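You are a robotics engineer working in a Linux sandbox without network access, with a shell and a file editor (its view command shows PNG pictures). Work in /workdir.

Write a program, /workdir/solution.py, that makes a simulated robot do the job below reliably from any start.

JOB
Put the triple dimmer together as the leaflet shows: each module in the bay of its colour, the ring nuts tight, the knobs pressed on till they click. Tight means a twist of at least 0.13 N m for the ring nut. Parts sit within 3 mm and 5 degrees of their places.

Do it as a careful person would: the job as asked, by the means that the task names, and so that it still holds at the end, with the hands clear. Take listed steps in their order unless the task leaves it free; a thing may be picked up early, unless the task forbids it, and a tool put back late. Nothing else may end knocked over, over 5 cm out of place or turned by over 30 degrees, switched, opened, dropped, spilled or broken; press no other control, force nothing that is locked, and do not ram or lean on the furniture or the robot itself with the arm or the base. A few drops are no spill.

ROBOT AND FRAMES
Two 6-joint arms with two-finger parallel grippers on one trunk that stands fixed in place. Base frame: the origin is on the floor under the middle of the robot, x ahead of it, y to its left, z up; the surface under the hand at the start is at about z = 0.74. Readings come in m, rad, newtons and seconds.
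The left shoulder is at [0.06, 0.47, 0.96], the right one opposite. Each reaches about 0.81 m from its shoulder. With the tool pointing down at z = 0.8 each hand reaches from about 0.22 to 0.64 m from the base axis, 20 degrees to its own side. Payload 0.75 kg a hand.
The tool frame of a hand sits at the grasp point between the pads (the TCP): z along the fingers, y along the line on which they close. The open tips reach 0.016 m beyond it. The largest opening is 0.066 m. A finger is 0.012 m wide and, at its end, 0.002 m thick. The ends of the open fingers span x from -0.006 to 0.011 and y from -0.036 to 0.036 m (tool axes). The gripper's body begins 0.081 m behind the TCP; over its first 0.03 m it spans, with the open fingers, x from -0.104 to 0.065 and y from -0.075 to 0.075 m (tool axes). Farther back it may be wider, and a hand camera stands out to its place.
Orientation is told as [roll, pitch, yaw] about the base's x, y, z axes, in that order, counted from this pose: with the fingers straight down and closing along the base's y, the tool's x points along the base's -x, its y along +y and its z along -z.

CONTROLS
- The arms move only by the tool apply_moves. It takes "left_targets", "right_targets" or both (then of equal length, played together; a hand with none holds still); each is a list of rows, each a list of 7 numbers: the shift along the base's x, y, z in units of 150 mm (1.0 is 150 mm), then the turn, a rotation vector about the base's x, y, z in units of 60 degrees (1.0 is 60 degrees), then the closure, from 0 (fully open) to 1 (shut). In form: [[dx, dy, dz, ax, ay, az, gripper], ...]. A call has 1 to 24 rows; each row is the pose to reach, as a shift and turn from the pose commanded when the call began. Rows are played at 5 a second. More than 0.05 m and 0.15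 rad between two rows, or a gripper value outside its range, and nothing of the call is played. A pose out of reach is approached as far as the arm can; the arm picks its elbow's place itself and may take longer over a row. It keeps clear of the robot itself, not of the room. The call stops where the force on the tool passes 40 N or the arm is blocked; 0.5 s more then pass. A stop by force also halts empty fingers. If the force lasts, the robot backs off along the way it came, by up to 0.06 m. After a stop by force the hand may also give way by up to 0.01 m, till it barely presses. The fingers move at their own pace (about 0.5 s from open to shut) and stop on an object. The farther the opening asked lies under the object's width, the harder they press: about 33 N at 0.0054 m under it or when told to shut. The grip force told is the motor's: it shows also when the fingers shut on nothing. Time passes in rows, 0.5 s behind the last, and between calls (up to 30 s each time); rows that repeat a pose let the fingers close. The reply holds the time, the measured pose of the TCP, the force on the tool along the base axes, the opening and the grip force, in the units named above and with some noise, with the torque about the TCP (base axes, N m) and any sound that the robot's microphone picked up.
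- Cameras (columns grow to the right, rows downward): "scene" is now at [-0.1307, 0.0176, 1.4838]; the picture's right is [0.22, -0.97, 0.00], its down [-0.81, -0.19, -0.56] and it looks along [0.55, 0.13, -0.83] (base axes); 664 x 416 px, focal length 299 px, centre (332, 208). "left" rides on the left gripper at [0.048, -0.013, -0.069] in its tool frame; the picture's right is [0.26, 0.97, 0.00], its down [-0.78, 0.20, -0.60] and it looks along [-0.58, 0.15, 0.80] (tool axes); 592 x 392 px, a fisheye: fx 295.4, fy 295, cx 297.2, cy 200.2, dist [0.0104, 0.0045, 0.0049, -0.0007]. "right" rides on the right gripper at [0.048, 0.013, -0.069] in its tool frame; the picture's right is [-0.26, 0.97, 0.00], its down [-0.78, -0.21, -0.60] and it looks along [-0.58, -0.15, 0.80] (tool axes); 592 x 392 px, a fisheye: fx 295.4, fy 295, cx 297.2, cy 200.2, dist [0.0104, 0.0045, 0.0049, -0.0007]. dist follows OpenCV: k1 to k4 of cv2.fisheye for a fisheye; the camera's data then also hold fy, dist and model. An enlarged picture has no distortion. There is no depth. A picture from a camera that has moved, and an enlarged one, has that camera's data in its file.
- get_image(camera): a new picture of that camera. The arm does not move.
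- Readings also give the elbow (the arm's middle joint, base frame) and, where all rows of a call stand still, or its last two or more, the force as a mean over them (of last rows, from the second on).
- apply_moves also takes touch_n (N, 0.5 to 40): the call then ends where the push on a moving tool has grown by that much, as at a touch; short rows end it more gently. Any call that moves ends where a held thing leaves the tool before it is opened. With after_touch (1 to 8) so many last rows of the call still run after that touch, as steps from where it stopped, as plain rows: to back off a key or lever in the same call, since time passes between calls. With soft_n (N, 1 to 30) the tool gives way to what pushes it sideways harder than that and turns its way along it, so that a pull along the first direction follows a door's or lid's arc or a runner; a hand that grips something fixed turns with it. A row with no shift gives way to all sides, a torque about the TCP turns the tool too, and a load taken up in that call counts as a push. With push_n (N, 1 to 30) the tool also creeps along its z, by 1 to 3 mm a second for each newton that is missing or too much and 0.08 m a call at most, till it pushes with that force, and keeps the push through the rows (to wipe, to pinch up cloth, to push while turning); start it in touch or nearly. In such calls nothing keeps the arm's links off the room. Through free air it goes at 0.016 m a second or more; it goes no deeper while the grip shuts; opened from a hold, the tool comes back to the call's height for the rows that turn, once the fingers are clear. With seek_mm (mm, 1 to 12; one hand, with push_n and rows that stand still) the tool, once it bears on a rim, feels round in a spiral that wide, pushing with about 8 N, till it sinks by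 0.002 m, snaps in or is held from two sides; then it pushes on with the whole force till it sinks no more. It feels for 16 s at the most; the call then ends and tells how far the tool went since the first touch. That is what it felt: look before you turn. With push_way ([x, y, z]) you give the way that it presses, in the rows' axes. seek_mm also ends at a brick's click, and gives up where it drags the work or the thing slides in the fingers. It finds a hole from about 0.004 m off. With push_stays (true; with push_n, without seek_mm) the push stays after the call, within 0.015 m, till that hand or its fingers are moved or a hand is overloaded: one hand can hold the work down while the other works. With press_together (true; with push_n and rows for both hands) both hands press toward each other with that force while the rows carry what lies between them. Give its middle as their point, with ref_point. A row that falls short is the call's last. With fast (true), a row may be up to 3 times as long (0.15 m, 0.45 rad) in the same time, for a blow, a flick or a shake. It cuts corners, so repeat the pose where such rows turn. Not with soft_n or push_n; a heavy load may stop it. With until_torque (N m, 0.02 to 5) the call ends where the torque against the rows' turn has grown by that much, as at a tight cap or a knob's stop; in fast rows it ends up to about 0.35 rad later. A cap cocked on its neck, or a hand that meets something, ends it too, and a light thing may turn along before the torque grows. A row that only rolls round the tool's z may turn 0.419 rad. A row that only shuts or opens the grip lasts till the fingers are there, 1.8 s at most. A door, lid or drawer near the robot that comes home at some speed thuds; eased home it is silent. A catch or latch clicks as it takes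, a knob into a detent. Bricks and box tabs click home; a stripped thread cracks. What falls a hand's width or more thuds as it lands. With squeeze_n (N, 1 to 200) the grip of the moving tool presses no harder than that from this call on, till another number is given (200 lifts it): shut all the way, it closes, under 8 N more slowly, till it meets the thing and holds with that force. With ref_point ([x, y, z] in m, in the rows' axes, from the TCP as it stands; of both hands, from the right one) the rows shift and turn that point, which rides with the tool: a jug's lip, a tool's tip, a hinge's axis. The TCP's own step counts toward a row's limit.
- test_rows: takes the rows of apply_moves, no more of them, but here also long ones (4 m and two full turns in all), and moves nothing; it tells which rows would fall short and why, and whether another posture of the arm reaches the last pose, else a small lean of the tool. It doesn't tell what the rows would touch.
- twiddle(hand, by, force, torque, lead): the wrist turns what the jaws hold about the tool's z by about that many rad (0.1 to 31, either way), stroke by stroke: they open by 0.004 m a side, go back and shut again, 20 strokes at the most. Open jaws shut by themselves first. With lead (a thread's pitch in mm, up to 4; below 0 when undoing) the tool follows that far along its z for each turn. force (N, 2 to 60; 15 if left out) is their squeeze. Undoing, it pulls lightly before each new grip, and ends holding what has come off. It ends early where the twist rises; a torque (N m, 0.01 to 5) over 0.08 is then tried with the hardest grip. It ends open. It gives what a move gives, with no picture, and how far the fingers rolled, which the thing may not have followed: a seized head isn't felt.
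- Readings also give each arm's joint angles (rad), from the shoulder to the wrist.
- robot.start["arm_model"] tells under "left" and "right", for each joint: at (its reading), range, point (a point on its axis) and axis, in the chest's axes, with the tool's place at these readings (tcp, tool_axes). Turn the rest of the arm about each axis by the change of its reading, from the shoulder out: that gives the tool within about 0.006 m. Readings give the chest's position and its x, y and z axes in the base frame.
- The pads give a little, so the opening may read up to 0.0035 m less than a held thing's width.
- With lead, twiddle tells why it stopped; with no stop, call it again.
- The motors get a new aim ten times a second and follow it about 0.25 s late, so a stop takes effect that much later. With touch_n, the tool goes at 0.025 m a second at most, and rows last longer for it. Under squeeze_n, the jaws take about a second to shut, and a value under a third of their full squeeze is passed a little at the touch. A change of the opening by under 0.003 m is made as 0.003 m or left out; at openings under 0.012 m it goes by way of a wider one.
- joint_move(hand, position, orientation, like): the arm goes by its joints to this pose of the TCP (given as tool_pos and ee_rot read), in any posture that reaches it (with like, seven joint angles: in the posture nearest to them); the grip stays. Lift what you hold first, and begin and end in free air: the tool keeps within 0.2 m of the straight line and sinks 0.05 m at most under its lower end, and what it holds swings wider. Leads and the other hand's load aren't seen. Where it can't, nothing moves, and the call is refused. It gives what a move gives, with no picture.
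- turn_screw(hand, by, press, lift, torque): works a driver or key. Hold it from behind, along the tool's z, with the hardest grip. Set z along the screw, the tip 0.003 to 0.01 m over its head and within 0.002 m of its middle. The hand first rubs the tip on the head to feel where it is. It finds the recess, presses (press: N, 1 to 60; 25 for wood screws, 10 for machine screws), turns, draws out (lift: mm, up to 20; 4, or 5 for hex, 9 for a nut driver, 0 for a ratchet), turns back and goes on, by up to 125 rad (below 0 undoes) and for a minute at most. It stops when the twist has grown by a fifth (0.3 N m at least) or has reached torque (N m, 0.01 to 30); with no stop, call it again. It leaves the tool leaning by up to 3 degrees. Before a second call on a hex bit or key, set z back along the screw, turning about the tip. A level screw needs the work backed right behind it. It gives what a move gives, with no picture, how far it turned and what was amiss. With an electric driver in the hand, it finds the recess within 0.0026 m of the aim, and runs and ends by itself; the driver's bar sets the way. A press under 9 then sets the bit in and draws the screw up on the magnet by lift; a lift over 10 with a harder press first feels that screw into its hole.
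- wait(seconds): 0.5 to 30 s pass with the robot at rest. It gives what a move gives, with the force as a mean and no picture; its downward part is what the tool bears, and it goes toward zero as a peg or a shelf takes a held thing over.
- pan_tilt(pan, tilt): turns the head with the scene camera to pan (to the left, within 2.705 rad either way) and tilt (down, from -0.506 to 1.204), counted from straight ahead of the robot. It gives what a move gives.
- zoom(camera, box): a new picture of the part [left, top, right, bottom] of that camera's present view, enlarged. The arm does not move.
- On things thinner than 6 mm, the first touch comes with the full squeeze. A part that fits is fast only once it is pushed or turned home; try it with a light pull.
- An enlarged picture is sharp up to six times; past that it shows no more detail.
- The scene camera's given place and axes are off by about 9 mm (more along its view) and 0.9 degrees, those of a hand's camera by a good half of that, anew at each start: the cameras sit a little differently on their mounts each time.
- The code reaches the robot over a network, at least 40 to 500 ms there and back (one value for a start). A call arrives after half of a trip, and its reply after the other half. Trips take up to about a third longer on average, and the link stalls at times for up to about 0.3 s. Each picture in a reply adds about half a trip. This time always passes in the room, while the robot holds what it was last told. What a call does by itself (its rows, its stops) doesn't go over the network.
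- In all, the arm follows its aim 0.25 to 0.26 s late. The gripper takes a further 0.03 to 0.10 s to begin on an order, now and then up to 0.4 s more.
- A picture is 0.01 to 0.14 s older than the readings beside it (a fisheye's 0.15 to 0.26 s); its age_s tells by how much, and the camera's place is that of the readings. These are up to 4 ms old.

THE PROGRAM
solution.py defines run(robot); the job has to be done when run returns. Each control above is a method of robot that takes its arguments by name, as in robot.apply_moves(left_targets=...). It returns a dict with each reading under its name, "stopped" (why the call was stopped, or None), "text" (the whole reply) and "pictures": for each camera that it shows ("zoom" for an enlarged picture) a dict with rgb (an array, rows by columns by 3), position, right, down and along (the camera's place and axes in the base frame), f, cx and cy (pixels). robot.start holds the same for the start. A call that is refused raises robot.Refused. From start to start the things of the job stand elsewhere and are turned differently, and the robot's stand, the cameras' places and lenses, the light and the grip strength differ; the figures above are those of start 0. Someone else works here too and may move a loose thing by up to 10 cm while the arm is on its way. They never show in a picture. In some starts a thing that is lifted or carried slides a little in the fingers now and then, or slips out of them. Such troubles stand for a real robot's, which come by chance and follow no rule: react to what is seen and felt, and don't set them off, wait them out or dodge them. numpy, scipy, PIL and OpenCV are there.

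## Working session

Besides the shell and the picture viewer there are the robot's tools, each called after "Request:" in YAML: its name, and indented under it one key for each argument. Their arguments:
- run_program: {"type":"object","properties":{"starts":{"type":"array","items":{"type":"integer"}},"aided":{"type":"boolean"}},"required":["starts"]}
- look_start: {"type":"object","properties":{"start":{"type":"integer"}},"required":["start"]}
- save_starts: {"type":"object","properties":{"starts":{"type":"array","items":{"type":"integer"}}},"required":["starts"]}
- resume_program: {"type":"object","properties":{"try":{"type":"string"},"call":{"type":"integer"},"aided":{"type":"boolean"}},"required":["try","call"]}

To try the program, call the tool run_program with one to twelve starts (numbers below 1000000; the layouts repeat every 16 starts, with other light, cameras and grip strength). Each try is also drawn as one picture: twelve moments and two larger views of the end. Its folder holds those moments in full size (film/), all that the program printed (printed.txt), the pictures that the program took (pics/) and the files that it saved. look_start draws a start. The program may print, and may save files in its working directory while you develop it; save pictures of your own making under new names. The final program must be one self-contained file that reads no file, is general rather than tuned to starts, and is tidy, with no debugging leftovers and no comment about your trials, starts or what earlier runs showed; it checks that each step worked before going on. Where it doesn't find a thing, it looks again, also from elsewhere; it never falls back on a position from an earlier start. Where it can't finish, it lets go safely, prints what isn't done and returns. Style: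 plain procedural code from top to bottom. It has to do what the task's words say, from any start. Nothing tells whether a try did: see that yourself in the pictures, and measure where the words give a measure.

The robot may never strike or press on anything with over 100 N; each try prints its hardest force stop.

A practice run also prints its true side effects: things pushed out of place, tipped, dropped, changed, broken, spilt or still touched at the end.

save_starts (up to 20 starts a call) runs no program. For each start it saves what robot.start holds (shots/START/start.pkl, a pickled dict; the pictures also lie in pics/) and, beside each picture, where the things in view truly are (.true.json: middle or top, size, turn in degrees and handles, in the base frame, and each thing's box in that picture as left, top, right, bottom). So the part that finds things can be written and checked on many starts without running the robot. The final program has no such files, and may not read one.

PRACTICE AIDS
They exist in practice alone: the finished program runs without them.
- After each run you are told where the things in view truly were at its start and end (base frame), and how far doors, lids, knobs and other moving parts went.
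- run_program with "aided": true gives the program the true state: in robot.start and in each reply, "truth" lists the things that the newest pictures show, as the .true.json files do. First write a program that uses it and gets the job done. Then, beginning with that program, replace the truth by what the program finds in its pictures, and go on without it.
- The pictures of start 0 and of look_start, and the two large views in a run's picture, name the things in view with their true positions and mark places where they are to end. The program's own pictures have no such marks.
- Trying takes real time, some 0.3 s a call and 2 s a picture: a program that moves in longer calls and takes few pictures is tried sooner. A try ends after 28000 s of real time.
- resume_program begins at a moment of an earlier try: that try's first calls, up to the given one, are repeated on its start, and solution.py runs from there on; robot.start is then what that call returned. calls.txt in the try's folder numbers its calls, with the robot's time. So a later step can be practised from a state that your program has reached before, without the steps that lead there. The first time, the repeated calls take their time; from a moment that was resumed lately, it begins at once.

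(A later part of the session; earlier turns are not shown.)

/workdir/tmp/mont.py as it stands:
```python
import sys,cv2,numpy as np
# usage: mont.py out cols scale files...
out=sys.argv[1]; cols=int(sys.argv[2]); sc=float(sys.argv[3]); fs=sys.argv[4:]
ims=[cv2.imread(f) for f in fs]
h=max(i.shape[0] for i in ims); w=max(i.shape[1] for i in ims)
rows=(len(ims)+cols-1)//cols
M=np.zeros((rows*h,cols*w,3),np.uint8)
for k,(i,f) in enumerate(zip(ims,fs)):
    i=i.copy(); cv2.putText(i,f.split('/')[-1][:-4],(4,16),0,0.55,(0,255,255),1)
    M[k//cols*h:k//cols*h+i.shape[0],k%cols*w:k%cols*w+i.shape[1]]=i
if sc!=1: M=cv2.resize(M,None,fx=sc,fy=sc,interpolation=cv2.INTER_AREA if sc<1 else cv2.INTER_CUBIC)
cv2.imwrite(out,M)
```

Request:
run_program:
  starts: [64,65,66,67,68,70,71,72,73,75,77,78]
  aided: true

```text
start 64: the program ran to its end; ended at 5080 s after 2030 calls; force stops 0; side effects: none; picture: runs/030_start64/film.png
truly, at the start (base frame, m): blue dimmer module middle [0.246, 0.187, 0.753], turned 3.0 degrees; red dimmer module middle [0.543, 0.08, 0.778], turned -127.0 degrees; green dimmer module middle [0.498, 0.312, 0.773], turned -27.0 degrees; insulating shield middle [0.395, -0.255, 0.762], turned -90.0 degrees; brass face plate middle [0.495, -0.255, 0.762], turned -90.0 degrees; ring nut middle [0.551, -0.001, 0.756], turned -134.0 degrees; ring nut middle [0.445, 0.132, 0.756], turned -15.0 degrees; ring nut middle [0.575, 0.283, 0.756], turned -86.0 degrees; brass knob middle [0.497, 0.163, 0.764], turned -170.0 degrees; brass knob middle [0.622, 0.22, 0.754], turned -90.0 degrees; brass knob middle [0.369, 0.254, 0.764], turned -150.0 degrees; dimmer housing middle [0.43, -0.03, 0.767], turned -90.0 degrees; dimmer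 board middle [0.44, -0.03, 0.75], turned -90.0 degrees; grey t-shirt middle [0.403, 0.498, 0.781], its own corners (two of the hem, then the upper outer ends) [[0.534, 0.497, 0.743], [0.387, 0.474, 0.742], [0.5, 0.602, 0.741], [0.488, 0.431, 0.741]], the middle of its top edge [0.273, 0.523, 0.747], 13% lying open; leaflet middle [0.732, -0.145, 0.873], turned -92.0 degrees
truly, at the end (base frame, m): blue dimmer module middle [0.43, 0.02, 0.782], turned -90.0 degrees; green dimmer module middle [0.43, -0.08, 0.782], turned -90.0 degrees; insulating shield middle [0.429, -0.029, 0.783], turned 89.0 degrees; brass face plate middle [0.49, -0.056, 0.757], turned -89.0 degrees; ring nut middle [0.551, -0.001, 0.756], turned -134.0 degrees; ring nut middle [0.445, 0.132, 0.756], turned -15.0 degrees; ring nut middle [0.575, 0.283, 0.756], turned -86.0 degrees; brass knob middle [0.497, 0.163, 0.764], turned -170.0 degrees; brass knob middle [0.622, 0.22, 0.754], turned -90.0 degrees; brass knob middle [0.369, 0.254, 0.764], turned -150.0 degrees; grey t-shirt middle [0.403, 0.498, 0.781], its own corners (two of the hem, then the upper outer ends) [[0.534, 0.497, 0.743], [0.387, 0.474, 0.742], [0.5, 0.602, 0.741], [0.488, 0.431, 0.741]], the middle of its top edge [0.273, 0.523, 0.747], 13% lying open
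Not done: face plate, ring nuts, knobs

start 65: the program ran to its end; ended at 887 s after 346 calls; force stops 0; side effects: none; picture: runs/030_start65/film.png
truly, at the start (base frame, m): blue dimmer module middle [0.611, 0.279, 0.773], turned -81.0 degrees; red dimmer module middle [0.391, 0.254, 0.778], turned -110.0 degrees; green dimmer module middle [0.569, 0.101, 0.778], turned -131.0 degrees; insulating shield middle [0.395, -0.205, 0.762], turned -90.0 degrees; brass face plate middle [0.495, -0.205, 0.762], turned -90.0 degrees; ring nut middle [0.575, 0.321, 0.756], turned -84.0 degrees; ring nut middle [0.373, 0.153, 0.756], turned -103.0 degrees; ring nut middle [0.563, 0.16, 0.756], turned 124.0 degrees; brass knob middle [0.445, 0.178, 0.764], turned -85.0 degrees; brass knob middle [0.584, 0.017, 0.764], turned 4.0 degrees; brass knob middle [0.306, -0.11, 0.764], turned 168.0 degrees; dimmer housing middle [0.43, 0.02, 0.767], turned -90.0 degrees; dimmer board middle [0.44, 0.02, 0.75], turned -90.0 degrees
truly, at the end (base frame, m): blue dimmer module middle [0.43, 0.069, 0.782], turned -90.0 degrees; red dimmer module middle [0.429, 0.02, 0.782], turned -90.0 degrees; green dimmer module middle [0.43, -0.03, 0.782], turned -90.0 degrees; insulating shield middle [0.419, -0.095, 0.757], turned 179.0 degrees; brass face plate middle [0.495, -0.205, 0.762], turned -90.0 degrees; ring nut middle [0.499, 0.259, 0.756], turned -88.0 degrees; ring nut middle [0.373, 0.153, 0.756], turned -103.0 degrees; ring nut middle [0.563, 0.16, 0.756], turned 124.0 degrees; brass knob middle [0.445, 0.178, 0.764], turned -85.0 degrees; brass knob middle [0.584, 0.017, 0.764], turned 4.0 degrees; brass knob middle [0.306, -0.11, 0.764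], turned 168.0 degrees; grey t-shirt middle [0.403, 0.548, 0.781], its own corners (two of the hem, then the upper outer ends) [[0.534, 0.547, 0.743], [0.387, 0.524, 0.742], [0.5, 0.652, 0.741], [0.488, 0.481, 0.741]], the middle of its top edge [0.273, 0.573, 0.747], 13% lying open
Not done: shield, face plate, ring nuts, knobs

start 66: the program ran to its end; ended at 799 s after 407 calls; force stops 0; side effects: none; picture: runs/030_start66/film.png
truly, at the start (base frame, m): blue dimmer module middle [0.613, 0.254, 0.778], turned 82.0 degrees; red dimmer module middle [0.506, 0.247, 0.778], turned -152.0 degrees; green dimmer module middle [0.574, 0.071, 0.778], turned -50.0 degrees; insulating shield middle [0.445, -0.205, 0.762], turned -90.0 degrees; brass face plate middle [0.545, -0.205, 0.762], turned -90.0 degrees; ring nut middle [0.377, 0.352, 0.75], turned -178.0 degrees; ring nut middle [0.543, -0.022, 0.756], turned 52.0 degrees; ring nut middle [0.452, 0.184, 0.756], turned 114.0 degrees; brass knob middle [0.398, 0.164, 0.764], turned 135.0 degrees; brass knob middle [0.5, 0.368, 0.754], turned -6.0 degrees; brass knob middle [0.341, 0.23, 0.764], turned 29.0 degrees; dimmer housing middle [0.48, 0.02, 0.767], turned -90.0 degrees; dimmer board middle [0.49, 0.02, 0.75], turned -90.0 degrees; grey t-shirt middle [0.453, 0.548, 0.781], its own corners (two of the hem, then the upper outer ends) [[0.584, 0.547, 0.743], [0.437, 0.524, 0.742], [0.55, 0.652, 0.741], [0.538, 0.481, 0.741]], the middle of its top edge [0.323, 0.573, 0.747], 13% lying open
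truly, at the end (base frame, m): blue dimmer module middle [0.48, 0.071, 0.782], turned 90.0 degrees; red dimmer module middle [0.48, 0.02, 0.782], turned -90.0 degrees; insulating shield middle [0.48, 0.021, 0.783], turned -90.0 degrees; brass face plate middle [0.479, 0.021, 0.786], turned -90.0 degrees; ring nut middle [0.377, 0.352, 0.75], turned -178.0 degrees; ring nut middle [0.381, 0.061, 0.756], turned 97.0 degrees; ring nut middle [0.452, 0.184, 0.756], turned 114.0 degrees; brass knob middle [0.48, 0.071, 0.801], turned 68.0 degrees; brass knob middle [0.48, 0.02, 0.801], turned -148.0 degrees; brass knob middle [0.479, -0.029, 0.801], turned 104.0 degrees; grey t-shirt middle [0.453, 0.548, 0.781], its own corners (two of the hem, then the upper outer ends) [[0.584, 0.547, 0.743], [0.437, 0.524, 0.742], [0.55, 0.652, 0.741], [0.538, 0.481, 0.741]], the middle of its top edge [0.323, 0.573, 0.747], 13% lying open
The dimmer is put together.

start 67: the program ran to its end; ended at 3910 s after 1544 calls; force stops 0; side effects: none; picture: runs/030_start67/film.png
truly, at the start (base frame, m): blue dimmer module middle [0.308, 0.093, 0.778], turned 31.0 degrees; red dimmer module middle [0.462, 0.087, 0.778], turned -86.0 degrees; green dimmer module middle [0.514, 0.332, 0.753], turned -178.0 degrees; insulating shield middle [0.395, -0.255, 0.762], turned -90.0 degrees; brass face plate middle [0.495, -0.255, 0.762], turned -90.0 degrees; ring nut middle [0.574, 0.234, 0.756], turned -170.0 degrees; ring nut middle [0.578, 0.013, 0.756], turned -163.0 degrees; ring nut middle [0.573, 0.115, 0.756], turned 95.0 degrees; brass knob middle [0.549, 0.074, 0.764], turned -174.0 degrees; brass knob middle [0.309, 0.354, 0.752], turned -41.0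 degrees; brass knob middle [0.545, 0.159, 0.764], turned -92.0 degrees; dimmer housing middle [0.43, -0.03, 0.767], turned -90.0 degrees; dimmer board middle [0.44, -0.03, 0.75], turned -90.0 degrees; grey t-shirt middle [0.403, 0.498, 0.781], its own corners (two of the hem, then the upper outer ends) [[0.534, 0.497, 0.743], [0.387, 0.474, 0.742], [0.5, 0.602, 0.741], [0.488, 0.431, 0.741]], the middle of its top edge [0.273, 0.523, 0.747], 13% lying open
truly, at the end (base frame, m): blue dimmer module middle [0.437, 0.02, 0.789], turned 90.0 degrees; red dimmer module middle [0.429, -0.03, 0.782], turned -90.0 degrees; green dimmer module middle [0.43, -0.08, 0.782], turned -90.0 degrees; insulating shield middle [0.395, -0.255, 0.762], turned -90.0 degrees; brass face plate middle [0.495, -0.255, 0.762], turned -90.0 degrees; ring nut middle [0.574, 0.234, 0.756], turned -170.0 degrees; ring nut middle [0.578, 0.013, 0.756], turned -162.0 degrees; ring nut middle [0.573, 0.115, 0.756], turned 95.0 degrees; brass knob middle [0.549, 0.074, 0.764], turned -174.0 degrees; brass knob middle [0.309, 0.354, 0.752], turned -41.0 degrees; brass knob middle [0.545, 0.159, 0.764], turned -92.0 degrees; grey t-shirt middle [0.403, 0.498, 0.781], its own corners (two of the hem, then the upper outer ends) [[0.534, 0.497, 0.743], [0.387, 0.474, 0.742], [0.5, 0.602, 0.741], [0.488, 0.431, 0.741]], the middle of its top edge [0.273, 0.523, 0.747], 13% lying open
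Not done: modules, shield, face plate, ring nuts, knobs

start 68: the program ran to its end; ended at 835 s after 365 calls; force stops 0; side effects: none; picture: runs/030_start68/film.png
truly, at the start (base frame, m): blue dimmer module middle [0.368, 0.137, 0.778], turned 69.0 degrees; red dimmer module middle [0.462, 0.12, 0.778], turned -17.0 degrees; green dimmer module middle [0.544, 0.268, 0.778], turned -77.0 degrees; insulating shield middle [0.395, -0.255, 0.762], turned -90.0 degrees; brass face plate middle [0.495, -0.255, 0.762], turned -90.0 degrees; ring nut middle [0.458, 0.284, 0.756], turned -102.0 degrees; ring nut middle [0.464, 0.216, 0.756], turned -164.0 degrees; ring nut middle [0.309, 0.299, 0.75], turned 165.0 degrees; brass knob middle [0.312, 0.235, 0.764], turned -81.0 degrees; brass knob middle [0.305, 0.141, 0.764], turned 95.0 degrees; brass knob middle [0.526, 0.036, 0.764], turned -149.0 degrees; dimmer housing middle [0.43, -0.03, 0.767], turned -90.0 degrees; dimmer board middle [0.44, -0.03, 0.75], turned -90.0 degrees; grey t-shirt middle [0.403, 0.498, 0.781], its own corners (two of the hem, then the upper outer ends) [[0.534, 0.497, 0.743], [0.387, 0.474, 0.742], [0.5, 0.602, 0.741], [0.488, 0.431, 0.741]], the middle of its top edge [0.273, 0.523, 0.747], 13% lying open
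truly, at the end (base frame, m): blue dimmer module middle [0.431, 0.02, 0.782], turned 90.0 degrees; red dimmer module middle [0.43, -0.03, 0.782], turned -90.0 degrees; green dimmer module middle [0.43, -0.08, 0.782], turned -90.0 degrees; insulating shield middle [0.43, -0.03, 0.783], turned 89.0 degrees; brass face plate middle [0.431, -0.03, 0.786], turned -90.0 degrees; ring nut middle [0.458, 0.284, 0.756], turned -102.0 degrees; ring nut middle [0.464, 0.216, 0.756], turned -164.0 degrees; ring nut middle [0.309, 0.299, 0.75], turned 165.0 degrees; brass knob middle [0.312, 0.235, 0.764], turned -81.0 degrees; brass knob middle [0.305, 0.141, 0.764], turned 94.0 degrees; brass knob middle [0.526, 0.036, 0.764], turned -149.0 degrees; grey t-shirt middle [0.403, 0.498, 0.781], its own corners (two of the hem, then the upper outer ends) [[0.534, 0.497, 0.743], [0.387, 0.474, 0.742], [0.5, 0.602, 0.741], [0.488, 0.431, 0.741]], the middle of its top edge [0.273, 0.523, 0.747], 13% lying open
The dimmer is put together.

start 70: the program ran to its end; ended at 1171 s after 457 calls; force stops 0; side effects: none; picture: runs/030_start70/film.png
truly, at the start (base frame, m): blue dimmer module middle [0.644, 0.201, 0.778], turned 178.0 degrees; red dimmer module middle [0.676, 0.064, 0.778], turned -174.0 degrees; green dimmer module middle [0.581, 0.388, 0.753], turned 2.0 degrees; insulating shield middle [0.495, -0.205, 0.762], turned -90.0 degrees; brass face plate middle [0.595, -0.205, 0.762], turned -90.0 degrees; ring nut middle [0.58, 0.19, 0.756], turned 156.0 degrees; ring nut middle [0.512, 0.2, 0.756], turned 172.0 degrees; brass knob middle [0.362, 0.236, 0.754], turned -86.0 degrees; brass knob middle [0.581, 0.266, 0.764], turned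 4.0 degrees; brass knob middle [0.512, 0.159, 0.764], turned 175.0 degrees; grey t-shirt middle [0.503, 0.548, 0.781], its own corners (two of the hem, then the upper outer ends) [[0.634, 0.547, 0.743], [0.487, 0.524, 0.742], [0.6, 0.652, 0.741], [0.588, 0.481, 0.741]], the middle of its top edge [0.373, 0.573, 0.747], 13% lying open; dimmer housing middle [0.53, 0.02, 0.767], turned -90.0 degrees; dimmer board middle [0.54, 0.02, 0.75], turned -90.0 degrees
truly, at the end (base frame, m): blue dimmer module middle [0.531, 0.069, 0.782], turned 90.0 degrees; red dimmer module middle [0.53, 0.019, 0.782], turned -90.0 degrees; green dimmer module middle [0.531, -0.03, 0.782], turned 90.0 degrees; insulating shield middle [0.461, 0.02, 0.753], turned -89.0 degrees; brass face plate middle [0.595, -0.205, 0.762], turned -90.0 degrees; ring nut middle [0.58, 0.19, 0.756], turned 157.0 degrees; ring nut middle [0.512, 0.2, 0.756], turned 172.0 degrees; brass knob middle [0.362, 0.236, 0.754], turned -86.0 degrees; brass knob middle [0.581, 0.266, 0.764], turned 4.0 degrees; brass knob middle [0.512, 0.159, 0.764], turned 175.0 degrees; grey t-shirt middle [0.503, 0.548, 0.781], its own corners (two of the hem, then the upper outer ends) [[0.634, 0.547, 0.743], [0.487, 0.524, 0.742], [0.6, 0.652, 0.741], [0.588, 0.481, 0.741]], the middle of its top edge [0.373, 0.573, 0.747], 13% lying open; primer spray can middle [0.055, 0.788, 0.987], turned -16.0 degrees
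Not done: shield, face plate, ring nuts, knobs

start 71: the program ran to its end; ended at 4728 s after 1928 calls; force stops 0; side effects: none; picture: runs/030_start71/film.png
truly, at the start (base frame, m): blue dimmer module middle [0.505, 0.029, 0.778], turned 64.0 degrees; red dimmer module middle [0.421, 0.091, 0.778], turned -102.0 degrees; green dimmer module middle [0.313, 0.129, 0.778], turned 48.0 degrees; insulating shield middle [0.395, -0.255, 0.762], turned -90.0 degrees; brass face plate middle [0.495, -0.255, 0.762], turned -90.0 degrees; ring nut middle [0.367, 0.253, 0.756], turned -164.0 degrees; ring nut middle [0.327, 0.216, 0.756], turned 160.0 degrees; ring nut middle [0.487, 0.075, 0.756], turned 108.0 degrees; brass knob middle [0.508, 0.196, 0.764], turned 75.0 degrees; brass knob middle [0.517, -0.05, 0.764], turned -58.0 degrees; brass knob middle [0.56, 0.09, 0.764], turned -82.0 degrees; dimmer housing middle [0.43, -0.03, 0.767], turned -90.0 degrees; dimmer board middle [0.44, -0.03, 0.75], turned -90.0 degrees; grey t-shirt middle [0.403, 0.498, 0.781], its own corners (two of the hem, then the upper outer ends) [[0.534, 0.497, 0.743], [0.387, 0.474, 0.742], [0.5, 0.602, 0.741], [0.488, 0.431, 0.741]], the middle of its top edge [0.273, 0.523, 0.747], 13% lying open
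truly, at the end (base frame, m): red dimmer module middle [0.429, -0.03, 0.782], turned -90.0 degrees; green dimmer module middle [0.429, -0.08, 0.782], turned 90.0 degrees; insulating shield middle [0.429, -0.03, 0.783], turned 89.0 degrees; brass face plate middle [0.479, -0.071, 0.77], turned -91.0 degrees; ring nut middle [0.367, 0.253, 0.756], turned -164.0 degrees; ring nut middle [0.327, 0.216, 0.756], turned 160.0 degrees; ring nut middle [0.487, 0.075, 0.756], turned 109.0 degrees; brass knob middle [0.508, 0.196, 0.764], turned 75.0 degrees; brass knob middle [0.519, -0.05, 0.764], turned -58.0 degrees; brass knob middle [0.56, 0.09, 0.764], turned -82.0 degrees; grey t-shirt middle [0.403, 0.498, 0.781], its own corners (two of the hem, then the upper outer ends) [[0.534, 0.497, 0.743], [0.387, 0.474, 0.742], [0.5, 0.602, 0.741], [0.488, 0.431, 0.741]], the middle of its top edge [0.273, 0.523, 0.747], 13% lying open
Not done: face plate, ring nuts, knobs

start 72: the program ran to its end; ended at 1117 s after 492 calls; force stops 0; side effects: none; picture: runs/030_start72/film.png
truly, at the start (base frame, m): blue dimmer module middle [0.655, 0.156, 0.778], turned 100.0 degrees; red dimmer module middle [0.447, 0.231, 0.778], turned -76.0 degrees; green dimmer module middle [0.572, 0.276, 0.778], turned 178.0 degrees; insulating shield middle [0.495, -0.255, 0.762], turned -90.0 degrees; brass face plate middle [0.595, -0.255, 0.762], turned -90.0 degrees; ring nut middle [0.416, 0.186, 0.756], turned 73.0 degrees; ring nut middle [0.616, 0.301, 0.744], turned -21.0 degrees; ring nut middle [0.626, -0.125, 0.756], turned 73.0 degrees; brass knob middle [0.518, 0.254, 0.764], turned -65.0 degrees; brass knob middle [0.504, 0.19, 0.764],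 turned 69.0 degrees; brass knob middle [0.433, 0.139, 0.764], turned -69.0 degrees; dimmer housing middle [0.53, -0.03, 0.767], turned -90.0 degrees; grey t-shirt middle [0.503, 0.498, 0.781], its own corners (two of the hem, then the upper outer ends) [[0.634, 0.497, 0.743], [0.487, 0.474, 0.742], [0.6, 0.602, 0.741], [0.588, 0.431, 0.741]], the middle of its top edge [0.373, 0.523, 0.747], 13% lying open; dimmer board middle [0.54, -0.03, 0.75], turned -90.0 degrees
truly, at the end (base frame, m): blue dimmer module middle [0.53, 0.021, 0.782], turned 90.0 degrees; red dimmer module middle [0.531, -0.029, 0.782], turned 90.0 degrees; green dimmer module middle [0.53, -0.079, 0.782], turned 90.0 degrees; insulating shield middle [0.53, -0.078, 0.783], turned 89.0 degrees; brass face plate middle [0.53, -0.079, 0.786], turned -92.0 degrees; ring nut middle [0.416, 0.186, 0.756], turned 73.0 degrees; ring nut middle [0.616, 0.301, 0.744], turned -21.0 degrees; ring nut middle [0.626, -0.125, 0.756], turned 73.0 degrees; brass knob middle [0.518, 0.254, 0.764], turned -65.0 degrees; brass knob middle [0.504, 0.19, 0.764], turned 69.0 degrees; brass knob middle [0.433, 0.139, 0.764], turned -69.0 degrees; grey t-shirt middle [0.503, 0.498, 0.781], its own corners (two of the hem, then the upper outer ends) [[0.634, 0.497, 0.743], [0.487, 0.474, 0.742], [0.6, 0.602, 0.741], [0.588, 0.431, 0.741]], the middle of its top edge [0.373, 0.523, 0.747], 13% lying open
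The dimmer is put together.

start 73: the program ran to its end; ended at 1027 s after 515 calls; force stops 0; side effects: none; picture: runs/030_start73/film.png
truly, at the start (base frame, m): blue dimmer module middle [0.291, 0.208, 0.778], turned -21.0 degrees; red dimmer module middle [0.371, 0.239, 0.778], turned -37.0 degrees; green dimmer module middle [0.453, 0.337, 0.753], turned -138.0 degrees; insulating shield middle [0.395, -0.255, 0.762], turned -90.0 degrees; brass face plate middle [0.495, -0.255, 0.762], turned -90.0 degrees; ring nut middle [0.293, 0.299, 0.749], turned 122.0 degrees; ring nut middle [0.445, 0.129, 0.756], turned 100.0 degrees; ring nut middle [0.559, 0.004, 0.756], turned -101.0 degrees; brass knob middle [0.538, 0.242, 0.764], turned 47.0 degrees; brass knob middle [0.491, 0.011, 0.764], turned -67.0 degrees; brass knob middle [0.4, 0.109, 0.764], turned -91.0 degrees; dimmer housing middle [0.43, -0.03, 0.767], turned -90.0 degrees; dimmer board middle [0.44, -0.03, 0.75], turned -90.0 degrees; grey t-shirt middle [0.403, 0.498, 0.781], its own corners (two of the hem, then the upper outer ends) [[0.534, 0.497, 0.743], [0.387, 0.474, 0.742], [0.5, 0.602, 0.741], [0.488, 0.431, 0.741]], the middle of its top edge [0.273, 0.523, 0.747], 13% lying open; leaflet middle [0.746, -0.07, 0.873], turned -81.0 degrees
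truly, at the end (base frame, m): blue dimmer module middle [0.43, 0.019, 0.782], turned 90.0 degrees; red dimmer module middle [0.429, -0.031, 0.782], turned 90.0 degrees; green dimmer module middle [0.429, -0.081, 0.782], turned 90.0 degrees; insulating shield middle [0.43, -0.03, 0.783], turned -90.0 degrees; brass face plate middle [0.429, -0.032, 0.786], turned -90.0 degrees; ring nut middle [0.293, 0.299, 0.749], turned 121.0 degrees; ring nut middle [0.445, 0.129, 0.756], turned 100.0 degrees; ring nut middle [0.559, 0.004, 0.756], turned -101.0 degrees; brass knob middle [0.43, 0.019, 0.801], turned 23.0 degrees; brass knob middle [0.429, -0.081, 0.801], turned -66.0 degrees; brass knob middle [0.429, -0.031, 0.801], turned -103.0 degrees; grey t-shirt middle [0.403, 0.498, 0.781], its own corners (two of the hem, then the upper outer ends) [[0.534, 0.497, 0.743], [0.387, 0.474, 0.742], [0.5, 0.602, 0.741], [0.488, 0.431, 0.741]], the middle of its top edge [0.273, 0.523, 0.747], 13% lying open
The dimmer is put together.

start 75: the program ran to its end; ended at 808 s after 383 calls; force stops 0; side effects: none; picture: runs/030_start75/film.png
truly, at the start (base frame, m): blue dimmer module middle [0.503, 0.338, 0.753], turned 162.0 degrees; red dimmer module middle [0.475, 0.11, 0.778], turned 175.0 degrees; green dimmer module middle [0.549, 0.311, 0.773], turned -12.0 degrees; insulating shield middle [0.395, -0.255, 0.762], turned -90.0 degrees; brass face plate middle [0.495, -0.255, 0.762], turned -90.0 degrees; ring nut middle [0.539, 0.238, 0.756], turned 166.0 degrees; ring nut middle [0.507, 0.166, 0.756], turned 133.0 degrees; ring nut middle [0.582, -0.13, 0.756], turned -126.0 degrees; brass knob middle [0.427, 0.138, 0.764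], turned 115.0 degrees; brass knob middle [0.534, 0.061, 0.764], turned -168.0 degrees; brass knob middle [0.33, 0.252, 0.764], turned 1.0 degrees; dimmer housing middle [0.43, -0.03, 0.767], turned -90.0 degrees; grey t-shirt middle [0.403, 0.498, 0.781], its own corners (two of the hem, then the upper outer ends) [[0.534, 0.497, 0.743], [0.387, 0.474, 0.742], [0.5, 0.602, 0.741], [0.488, 0.431, 0.741]], the middle of its top edge [0.273, 0.523, 0.747], 13% lying open; dimmer board middle [0.44, -0.03, 0.75], turned -90.0 degrees
truly, at the end (base frame, m): blue dimmer module middle [0.431, 0.02, 0.782], turned -90.0 degrees; red dimmer module middle [0.431, -0.03, 0.782], turned 89.0 degrees; green dimmer module middle [0.431, -0.08, 0.782], turned -91.0 degrees; insulating shield middle [0.431, -0.03, 0.783], turned 90.0 degrees; brass face plate middle [0.432, -0.03, 0.786], turned -90.0 degrees; ring nut middle [0.431, -0.03, 0.798], turned 117.0 degrees; ring nut middle [0.431, 0.02, 0.798], turned -177.0 degrees; ring nut middle [0.431, -0.08, 0.797], turned 173.0 degrees; brass knob middle [0.427, 0.138, 0.764], turned 115.0 degrees; brass knob middle [0.534, 0.061, 0.764], turned -168.0 degrees; brass knob middle [0.33, 0.252, 0.764], turned 1.0 degrees; grey t-shirt middle [0.403, 0.498, 0.781], its own corners (two of the hem, then the upper outer ends) [[0.534, 0.497, 0.743], [0.387, 0.474, 0.742], [0.5, 0.602, 0.741], [0.488, 0.431, 0.741]], the middle of its top edge [0.273, 0.523, 0.747], 13% lying open
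The dimmer is put together.

start 77: the program ran to its end; ended at 806 s after 399 calls; force stops 0; side effects: none; picture: runs/030_start77/film.png
truly, at the start (base frame, m): blue dimmer module middle [0.532, 0.21, 0.778], turned 18.0 degrees; red dimmer module middle [0.537, 0.383, 0.753], turned 166.0 degrees; green dimmer module middle [0.464, 0.085, 0.778], turned 124.0 degrees; insulating shield middle [0.345, -0.205, 0.762], turned -90.0 degrees; brass face plate middle [0.445, -0.205, 0.762], turned -90.0 degrees; ring nut middle [0.482, 0.135, 0.756], turned -117.0 degrees; ring nut middle [0.538, 0.085, 0.756], turned -80.0 degrees; ring nut middle [0.548, 0.036, 0.75], turned 153.0 degrees; brass knob middle [0.327, 0.163, 0.764], turned 11.0 degrees; brass knob middle [0.389, 0.306, 0.764], turned -135.0 degrees; brass knob middle [0.448, -0.011, 0.764], turned 25.0 degrees; dimmer housing middle [0.38, 0.02, 0.767], turned -90.0 degrees; dimmer board middle [0.39, 0.02, 0.75], turned -90.0 degrees; leaflet middle [0.696, -0.086, 0.873], turned -96.0 degrees
truly, at the end (base frame, m): blue dimmer module middle [0.379, 0.071, 0.782], turned -91.0 degrees; red dimmer module middle [0.379, 0.021, 0.782], turned 90.0 degrees; green dimmer module middle [0.379, -0.029, 0.782], turned 90.0 degrees; insulating shield middle [0.38, 0.021, 0.783], turned 90.0 degrees; brass face plate middle [0.379, 0.021, 0.786], turned -90.0 degrees; ring nut middle [0.379, -0.029, 0.798], turned -107.0 degrees; ring nut middle [0.379, 0.071, 0.797], turned -170.0 degrees; ring nut middle [0.379, 0.021, 0.797], turned -62.0 degrees; brass knob middle [0.327, 0.163, 0.764], turned 11.0 degrees; brass knob middle [0.389, 0.306, 0.764], turned -135.0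 degrees; brass knob middle [0.448, -0.011, 0.764], turned 25.0 degrees; grey t-shirt middle [0.353, 0.548, 0.781], its own corners (two of the hem, then the upper outer ends) [[0.484, 0.547, 0.743], [0.337, 0.524, 0.742], [0.45, 0.652, 0.741], [0.438, 0.481, 0.741]], the middle of its top edge [0.223, 0.573, 0.747], 13% lying open
The dimmer is put together.

start 78: the program ran to its end; ended at 757 s after 350 calls; force stops 0; side effects: none; picture: runs/030_start78/film.png
truly, at the start (base frame, m): blue dimmer module middle [0.54, -0.011, 0.778], turned -41.0 degrees; red dimmer module middle [0.534, 0.113, 0.778], turned 153.0 degrees; green dimmer module middle [0.554, 0.208, 0.778], turned -50.0 degrees; insulating shield middle [0.395, -0.255, 0.762], turned -90.0 degrees; brass face plate middle [0.495, -0.255, 0.762], turned -90.0 degrees; ring nut middle [0.486, 0.201, 0.756], turned -36.0 degrees; ring nut middle [0.586, 0.106, 0.756], turned 145.0 degrees; ring nut middle [0.537, 0.056, 0.756], turned 80.0 degrees; brass knob middle [0.475, 0.111, 0.764], turned -26.0 degrees; brass knob middle [0.414, 0.257, 0.764], turned 81.0 degrees; brass knob middle [0.308, 0.268, 0.764], turned -113.0 degrees; dimmer housing middle [0.43, -0.03, 0.767], turned -90.0 degrees; dimmer board middle [0.44, -0.03, 0.75], turned -90.0 degrees; leaflet middle [0.742, 0.02, 0.873], turned -96.0 degrees; grey t-shirt middle [0.403, 0.498, 0.781], its own corners (two of the hem, then the upper outer ends) [[0.534, 0.497, 0.743], [0.387, 0.474, 0.742], [0.5, 0.602, 0.741], [0.488, 0.431, 0.741]], the middle of its top edge [0.273, 0.523, 0.747], 13% lying open
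truly, at the end (base frame, m): red dimmer module middle [0.429, -0.029, 0.782], turned 90.0 degrees; green dimmer module middle [0.429, -0.079, 0.782], turned -90.0 degrees; insulating shield middle [0.43, -0.029, 0.783], turned 90.0 degrees; brass face plate middle [0.429, -0.029, 0.786], turned -90.0 degrees; ring nut middle [0.486, 0.201, 0.756], turned -36.0 degrees; ring nut middle [0.586, 0.106, 0.756], turned 145.0 degrees; ring nut middle [0.537, 0.056, 0.756], turned 80.0 degrees; brass knob middle [0.429, 0.021, 0.801], turned -15.0 degrees; brass knob middle [0.429, -0.029, 0.801], turned -23.0 degrees; brass knob middle [0.429, -0.079, 0.801], turned 87.0 degrees; grey t-shirt middle [0.403, 0.498, 0.781], its own corners (two of the hem, then the upper outer ends) [[0.534, 0.497, 0.743], [0.387, 0.474, 0.742], [0.5, 0.602, 0.741], [0.488, 0.431, 0.741]], the middle of its top edge [0.273, 0.523, 0.747], 13% lying open
The dimmer is put together.
```

```bash
cd /workdir
rm -rf tmp/dev_bak_030; cp -r dev tmp/dev_bak_030; sed -n '/INJECT/,$p' runs/030_start72/log.txt | grep -v "CK calls\|  down [0-9][0-9]" | cut -c1-200 | head -90
```

```text
  548 INJECT drop shield 0.65 [6, -80, 75]
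  555   LOST shield 0.0
  558 SETBACK
  565    #65 housing q 0.81 [-0.   0.2 -0.1] [-0.  -0.   0.1]
  565    #66 shield 1.00 q 0.83 
  565    #67 face plate 1.00 q 0.90 
  565 parts #68 shield [27, -119, 9] 18; face plate [68, -226, 8] 0; knob [-14, 283, 14] 5; knob [-99, 169, 13] 0; knob [-28, 220, 13] 4; nut [96, -95, 4] 0; nut [-115, 216, 4] 0; nut [86, 331, -8] 0
  565 TRUTH blue [0, 51, 30] 90.0/0; red [0, 0, 30] 90.0/0; green [0, -49, 30] 90.0/0
  589 inspect #72 shield right 2 q 0.40 merit 2 rival -44 at [   6.6 -114.8   28.4] moved [-20.3   4.8  19.1] tilt 14.9
  589   sits shield [   6.6 -114.4   -2. ] 14.9 0.3
  589 PLAN shield right final w58 lean 45>30 cost 2.4 to [0, 0, 29] tilt 0
  606    #74 again shield q 0.43 [0.1 0.  0.8] [-0.7  0.2 -0.4]
  610     down 8 [0.6 0.6 0.7] 
  611     down -0.0 [-0.9 -0.2 -1.7] 
  614   grip 57.4 19.7
  616 STOP apply_moves stopped in row 4 (right hand): the held thing left the tool; the commanded pose is now the measured one
  617   LOST shield 0.0
  620 SETBACK
  627    #75 housing q 0.79 [-0.1  0.2 -0.1] [-0.  -0.   0.1]
  627    #76 shield 1.00 q 0.85 
  627    #77 face plate 1.00 q 0.93 
  627 parts #78 shield [22, -115, 11] 19; face plate [68, -226, 7] 0; knob [-13, 284, 13] 0; knob [-28, 220, 13] 3; knob [-99, 169, 13] 0; nut [96, -95, 4] 0; nut [-115, 216, 4] 0; nut [86, 331, -8] 0
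  627 TRUTH blue [0, 51, 30] 90.0/0; red [0, 0, 30] 90.0/0; green [0, -49, 30] 90.0/0
  650 inspect #82 shield right 2 q 0.35 merit -20 rival -61 at [   3.1 -111.4   29.9] moved [-19.    4.3  19.3] tilt 17.8
  650 SETBACK
  665    #84 housing q 0.79 [-0.1  0.2 -0.1] [-0.  -0.   0.1]
  665    #85 shield 1.00 q 0.84 
  665    #86 face plate 1.00 q 0.93 
  665 parts #87 shield [22, -115, 10] 19; face plate [68, -226, 7] 0; knob [-14, 284, 13] 1; knob [-99, 169, 13] 0; knob [-28, 220, 13] 3; nut [96, -95, 4] 0; nut [-115, 216, 4] 1; nut [86, 331, -9] 2
  665 TRUTH blue [0, 51, 30] 90.0/0; red [0, 0, 30] 90.0/0; green [0, -49, 30] 90.0/0
  688 inspect #91 shield right 2 q 0.34 merit -19 rival -32 at [   3.7 -111.4   28.3] moved [-18.6   4.3  17.9] tilt 27.0
  688 SETBACK
  703    #93 housing q 0.79 [-0.1  0.2 -0.1] [-0.  -0.   0.1]
  703    #94 shield 1.00 q 0.84 
  703    #95 face plate 1.00 q 0.92 
  703 parts #96 shield [22, -115, 10] 19; face plate [68, -226, 7] 0; knob [-14, 283, 14] 5; knob [-99, 169, 13] 0; knob [-28, 220, 13] 3; nut [96, -95, 4] 0; nut [-114, 216, 3] 1; nut [86, 331, -8] 0
  703 TRUTH blue [0, 51, 30] 90.0/0; red [0, 0, 30] 90.0/0; green [0, -49, 30] 90.0/0
  726 inspect #100 shield right 2 q 0.35 merit -21 rival -49 at [   3.1 -111.8   29.9] moved [-19.2   3.9  19.6] tilt 17.8
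  726 SETBACK
  742    #102 housing q 0.79 [-0.1  0.2 -0.1] [-0.  -0.   0.1]
  742    #103 shield 1.00 q 0.84 
  742    #104 shield 0.25 q 0.45 
  742    #105 shield 0.73 q 0.61 
  742    #106 face plate 1.00 q 0.93 
  742 parts #107 shield [10, -159, 6] 22; face plate [68, -226, 7] 0; knob [-14, 283, 14] 5; knob [-99, 169, 13] 0; knob [-28, 220, 13] 2; nut [96, -95, 4] 0; nut [-115, 216, 4] 0; nut [86, 331, -8] 0
  742 TRUTH blue [0, 51, 30] 90.0/0; red [0, 0, 30] 90.0/0; green [0, -49, 30] 90.0/0
  771 inspect #111 shield right 2 q 0.67 merit 91 rival -99 at [   4.  -157.5   13.8] moved [-6.2  1.8  7.5] tilt 22.3
  771   sits shield [   4.  -157.   -16.5] 22.3 2.1
  771 PLAN shield right final w58 lean 8>30 cost 4.4 to [0, 0, 29] tilt 0
  783    #113 again shield q 0.69 [-0.2 -0.2  0.5] [ 0.  -0.1 -0. ]
  787     down 8 [-0.1  0.1 -0.2] 
  788     down -1.0 [-0.5 -0.4 -0.2] 
  791   grip 57.2 18.8
  792    #114 again shield q 0.51 [ 0.3 -0.2  0.4] [0.  1.2 0.4]
  802    #115 again shield q 0.48 [ 0.6 -1.1 -0.2] [ 0.3 -0.3 -0.2]
  809     down 8 [2.1 0.8 6.9] 
  809   held up [ 2.1  0.8 12.9]
  816     down 8 [ 0.3 -1.1 -0.9] 
  817     down 2 [0.4 0.3 0.2] 
  820    #116 again shield q 0.63 [-0.3  0.2 -1.4] [-1.4  0.3  0.2]
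  820   sits shield [ 0.3 -0.2 -1.4] 1.4 0.2
  820 FAST shield
  820 TRUTH blue [-1, 50, 30] 90.0/0; red [0, 0, 30] 90.0/0; green [0, -50, 30] 90.0/0; insulating shield [0, -50, 31] 91.0/0; dimmer housing [-1, 0, 15] -90.0/0
  830 inspect #117 face plate right 2 q 0.89 merit 214 rival -99 at [  66.  -224.8   10.5] moved [-2.1  1.4  3.3] tilt 0.4
  830   sits face plate [  66.  -224.8  -23. ] 0.0 1.1
  830 PLAN face plate right final w58 lean 30>30 cost 2.1 to [0, 0, 32] tilt 0
  842    #119 again face plate q 0.83 [-0.4  0.   0.1] [-0.5 -0.   0.1]
  846     down 8 [ 0.8 -0.1  0.9] 
  847     down -0.0 [0.4 0.1 0.4] 
  849   grip 57.8 32.9
  851    #120 again face plate q 0.83 [0.3 0.2 0.3] [ 0.  -0.3 -0. ]
  856 INJECT drop face plate 0.3 [57, -160, 77]
  864   LOST face plate 0.0
  867 SETBACK
  874    #121 housing q 0.69 [ -0.5 -21.4  -0.1] [ 0.   0.1 -2.5]
  874    #122 face plate 1.00 q 0.83 
  874 parts #123 face plate [67, -135, 7] 0; knob [-27, 304, 14] 5; knob [-38, 240, 13] 4; knob [-107, 186, 14] 1; nut [-125, 232, 4] 0; nut [70, 356, -8] 0; nut [104, -70, 0] 3
  874 TRUTH blue [-1, 50, 30] 90.0/0; red [0, 0, 30] 90.0/0; green [-1, -50, 30] 90.0/0; insulating shield [-2, -50, 31] 87.0/0
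  899 inspect #127 face plate right 2 q 0.82 merit 170 rival -99 at [  64.4 -134.4   10. ] moved [-2.3  1.   3. ] tilt 0.7
  899   sits face plate [  64.4 -134.4  -23.5] 0.0 0.4
  899 PLAN face plate right final w58 lean 25>25 cost 1.8 to [0, 0, 32] tilt 0
  915    #129 again face plate q 0.82 [ 0.  -0.6  0.2] [-0.7  0.2 -0.1]
  919     down 8 [ 0.2 -0.1  0.7] 
  920     down -0.0 [0.4 0.1 0.4] 
  923   grip 57.8 33.0
  924    #130 again face plate q 0.85 [0.4 0.4 0.2] [-0.  -0.4 -0. ]
  930    #131 again face plate q 0.82 [-0.   0.3 -0.4] [-0.1 -0.3 -0.1]
  936   held up [ 2.2  2.3 22.4]
  944   held up [ 2.1  2.  22.2]
  952   held up [ 2.2  1.9 22. ]
```

```bash
cd /workdir && python3 tmp/mont.py tmp/m.png 4 0.6 runs/030_start72/n/{066,072,073,074,103,111,112,113,114,115,116,121}.jpg; sed -n '/ 952   held up/,$p' runs/030_start72/log.txt | grep -v "CK calls\|  down [0-9][0-9]" | cut -c1-200 | head -40
```

```text
  952   held up [ 2.2  1.9 22. ]
  963    #132 again face plate q 0.82 [-0.1  0.1  0.5] [-1.3  0.1  0.2]
  969   held up [ 2.3  2.2 22.3]
  977   held up [ 2.6  3.2 22. ]
  985   held up [ 1.9  2.6 21.9]
  996    #133 again face plate q 0.80 [0.1 0.2 0.1] [-1.6 -0.  -0. ]
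 1002   held up [ 1.5  1.9 22.3]
 1010   held up [ 2.   2.3 22.1]
 1018   held up [ 2.   2.8 22.1]
 1030    #134 again face plate q 0.84 [ 0.2 -0.2  0.4] [-1.6  0.2  0. ]
 1034     down 8 [-0.9 -0.4 -3.5] 
 1035     down -0.5 [-0.3  0.2  0.9] 
 1038 SETBACK
 1043    #135 housing q 0.85 [ -0.  -26.9  -0. ] [0.  0.1 0.7]
 1043    #136 face plate 0.83 q 0.84 
 1043 parts #137 face plate [64, -110, 7] 0; knob [-16, 335, 2] 4; knob [-37, 267, 14] 5; knob [-106, 214, 13] 1; nut [-124, 260, 4] 0; nut [102, -44, 0] 3; nut [74, 382, -9] 1
 1043 TRUTH blue [0, 51, 30] 90.0/0; red [1, 1, 30] 90.0/0; green [1, -49, 30] 90.0/0; insulating shield [0, -48, 31] 88.0/0
 1070 inspect #141 face plate right 2 q 0.81 merit 169 rival -99 at [  61.7 -108.7    9.9] moved [-2.2  1.   2.8] tilt 0.7
 1070   sits face plate [  61.7 -108.7  -23.6] 0.0 -0.2
 1070 PLAN face plate right final w58 lean 25>25 cost 2.0 to [0, 0, 32] tilt 0
 1085    #143 again face plate q 0.80 [-0.3  0.1 -0.2] [-0.8 -0.1  0.1]
 1089     down 8 [-0.7 -0.4 -0.4] 
 1090     down -0.0 [-0.1  0.1  0.3] 
 1093   grip 57.8 33.2
 1094    #144 again face plate q 0.84 [ 0.6 -0.4  0.5] [ 0.1 -0.2  0.1]
 1100    #145 again face plate q 0.82 [-0.3  0.2 -0.5] [-0.2  0.9 -0. ]
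 1107     down 8 [-0.6 -1.3 -3.9] 
 1108     down 2 [ 0.1 -0.4  1. ] 
 1111    #146 again face plate q 0.79 [-0.  -0.2 -0.1] [-0.3  0.4  0.2]
 1111   sits face plate [ 0.  -0.2 -0.1] 0.5 0.2
 1111 FAST face plate
 1111 TRUTH blue [0, 51, 30] 90.0/0; red [1, 1, 30] 90.0/0; green [0, -49, 30] 90.0/0; insulating shield [0, -48, 31] 89.0/0; face plate [0, -49, 34] -92.0/0; dimmer housing [0, 1, 15] -90.0/0
 1116 TRUTH blue [0, 51, 30] 90.0/0; red [1, 1, 30] 90.0/0; green [0, -49, 30] 90.0/0; insulating shield [0, -48, 31] 89.0/0; face plate [0, -49, 34] -92.0/0
 1116 END calls 492 cpu 178
```

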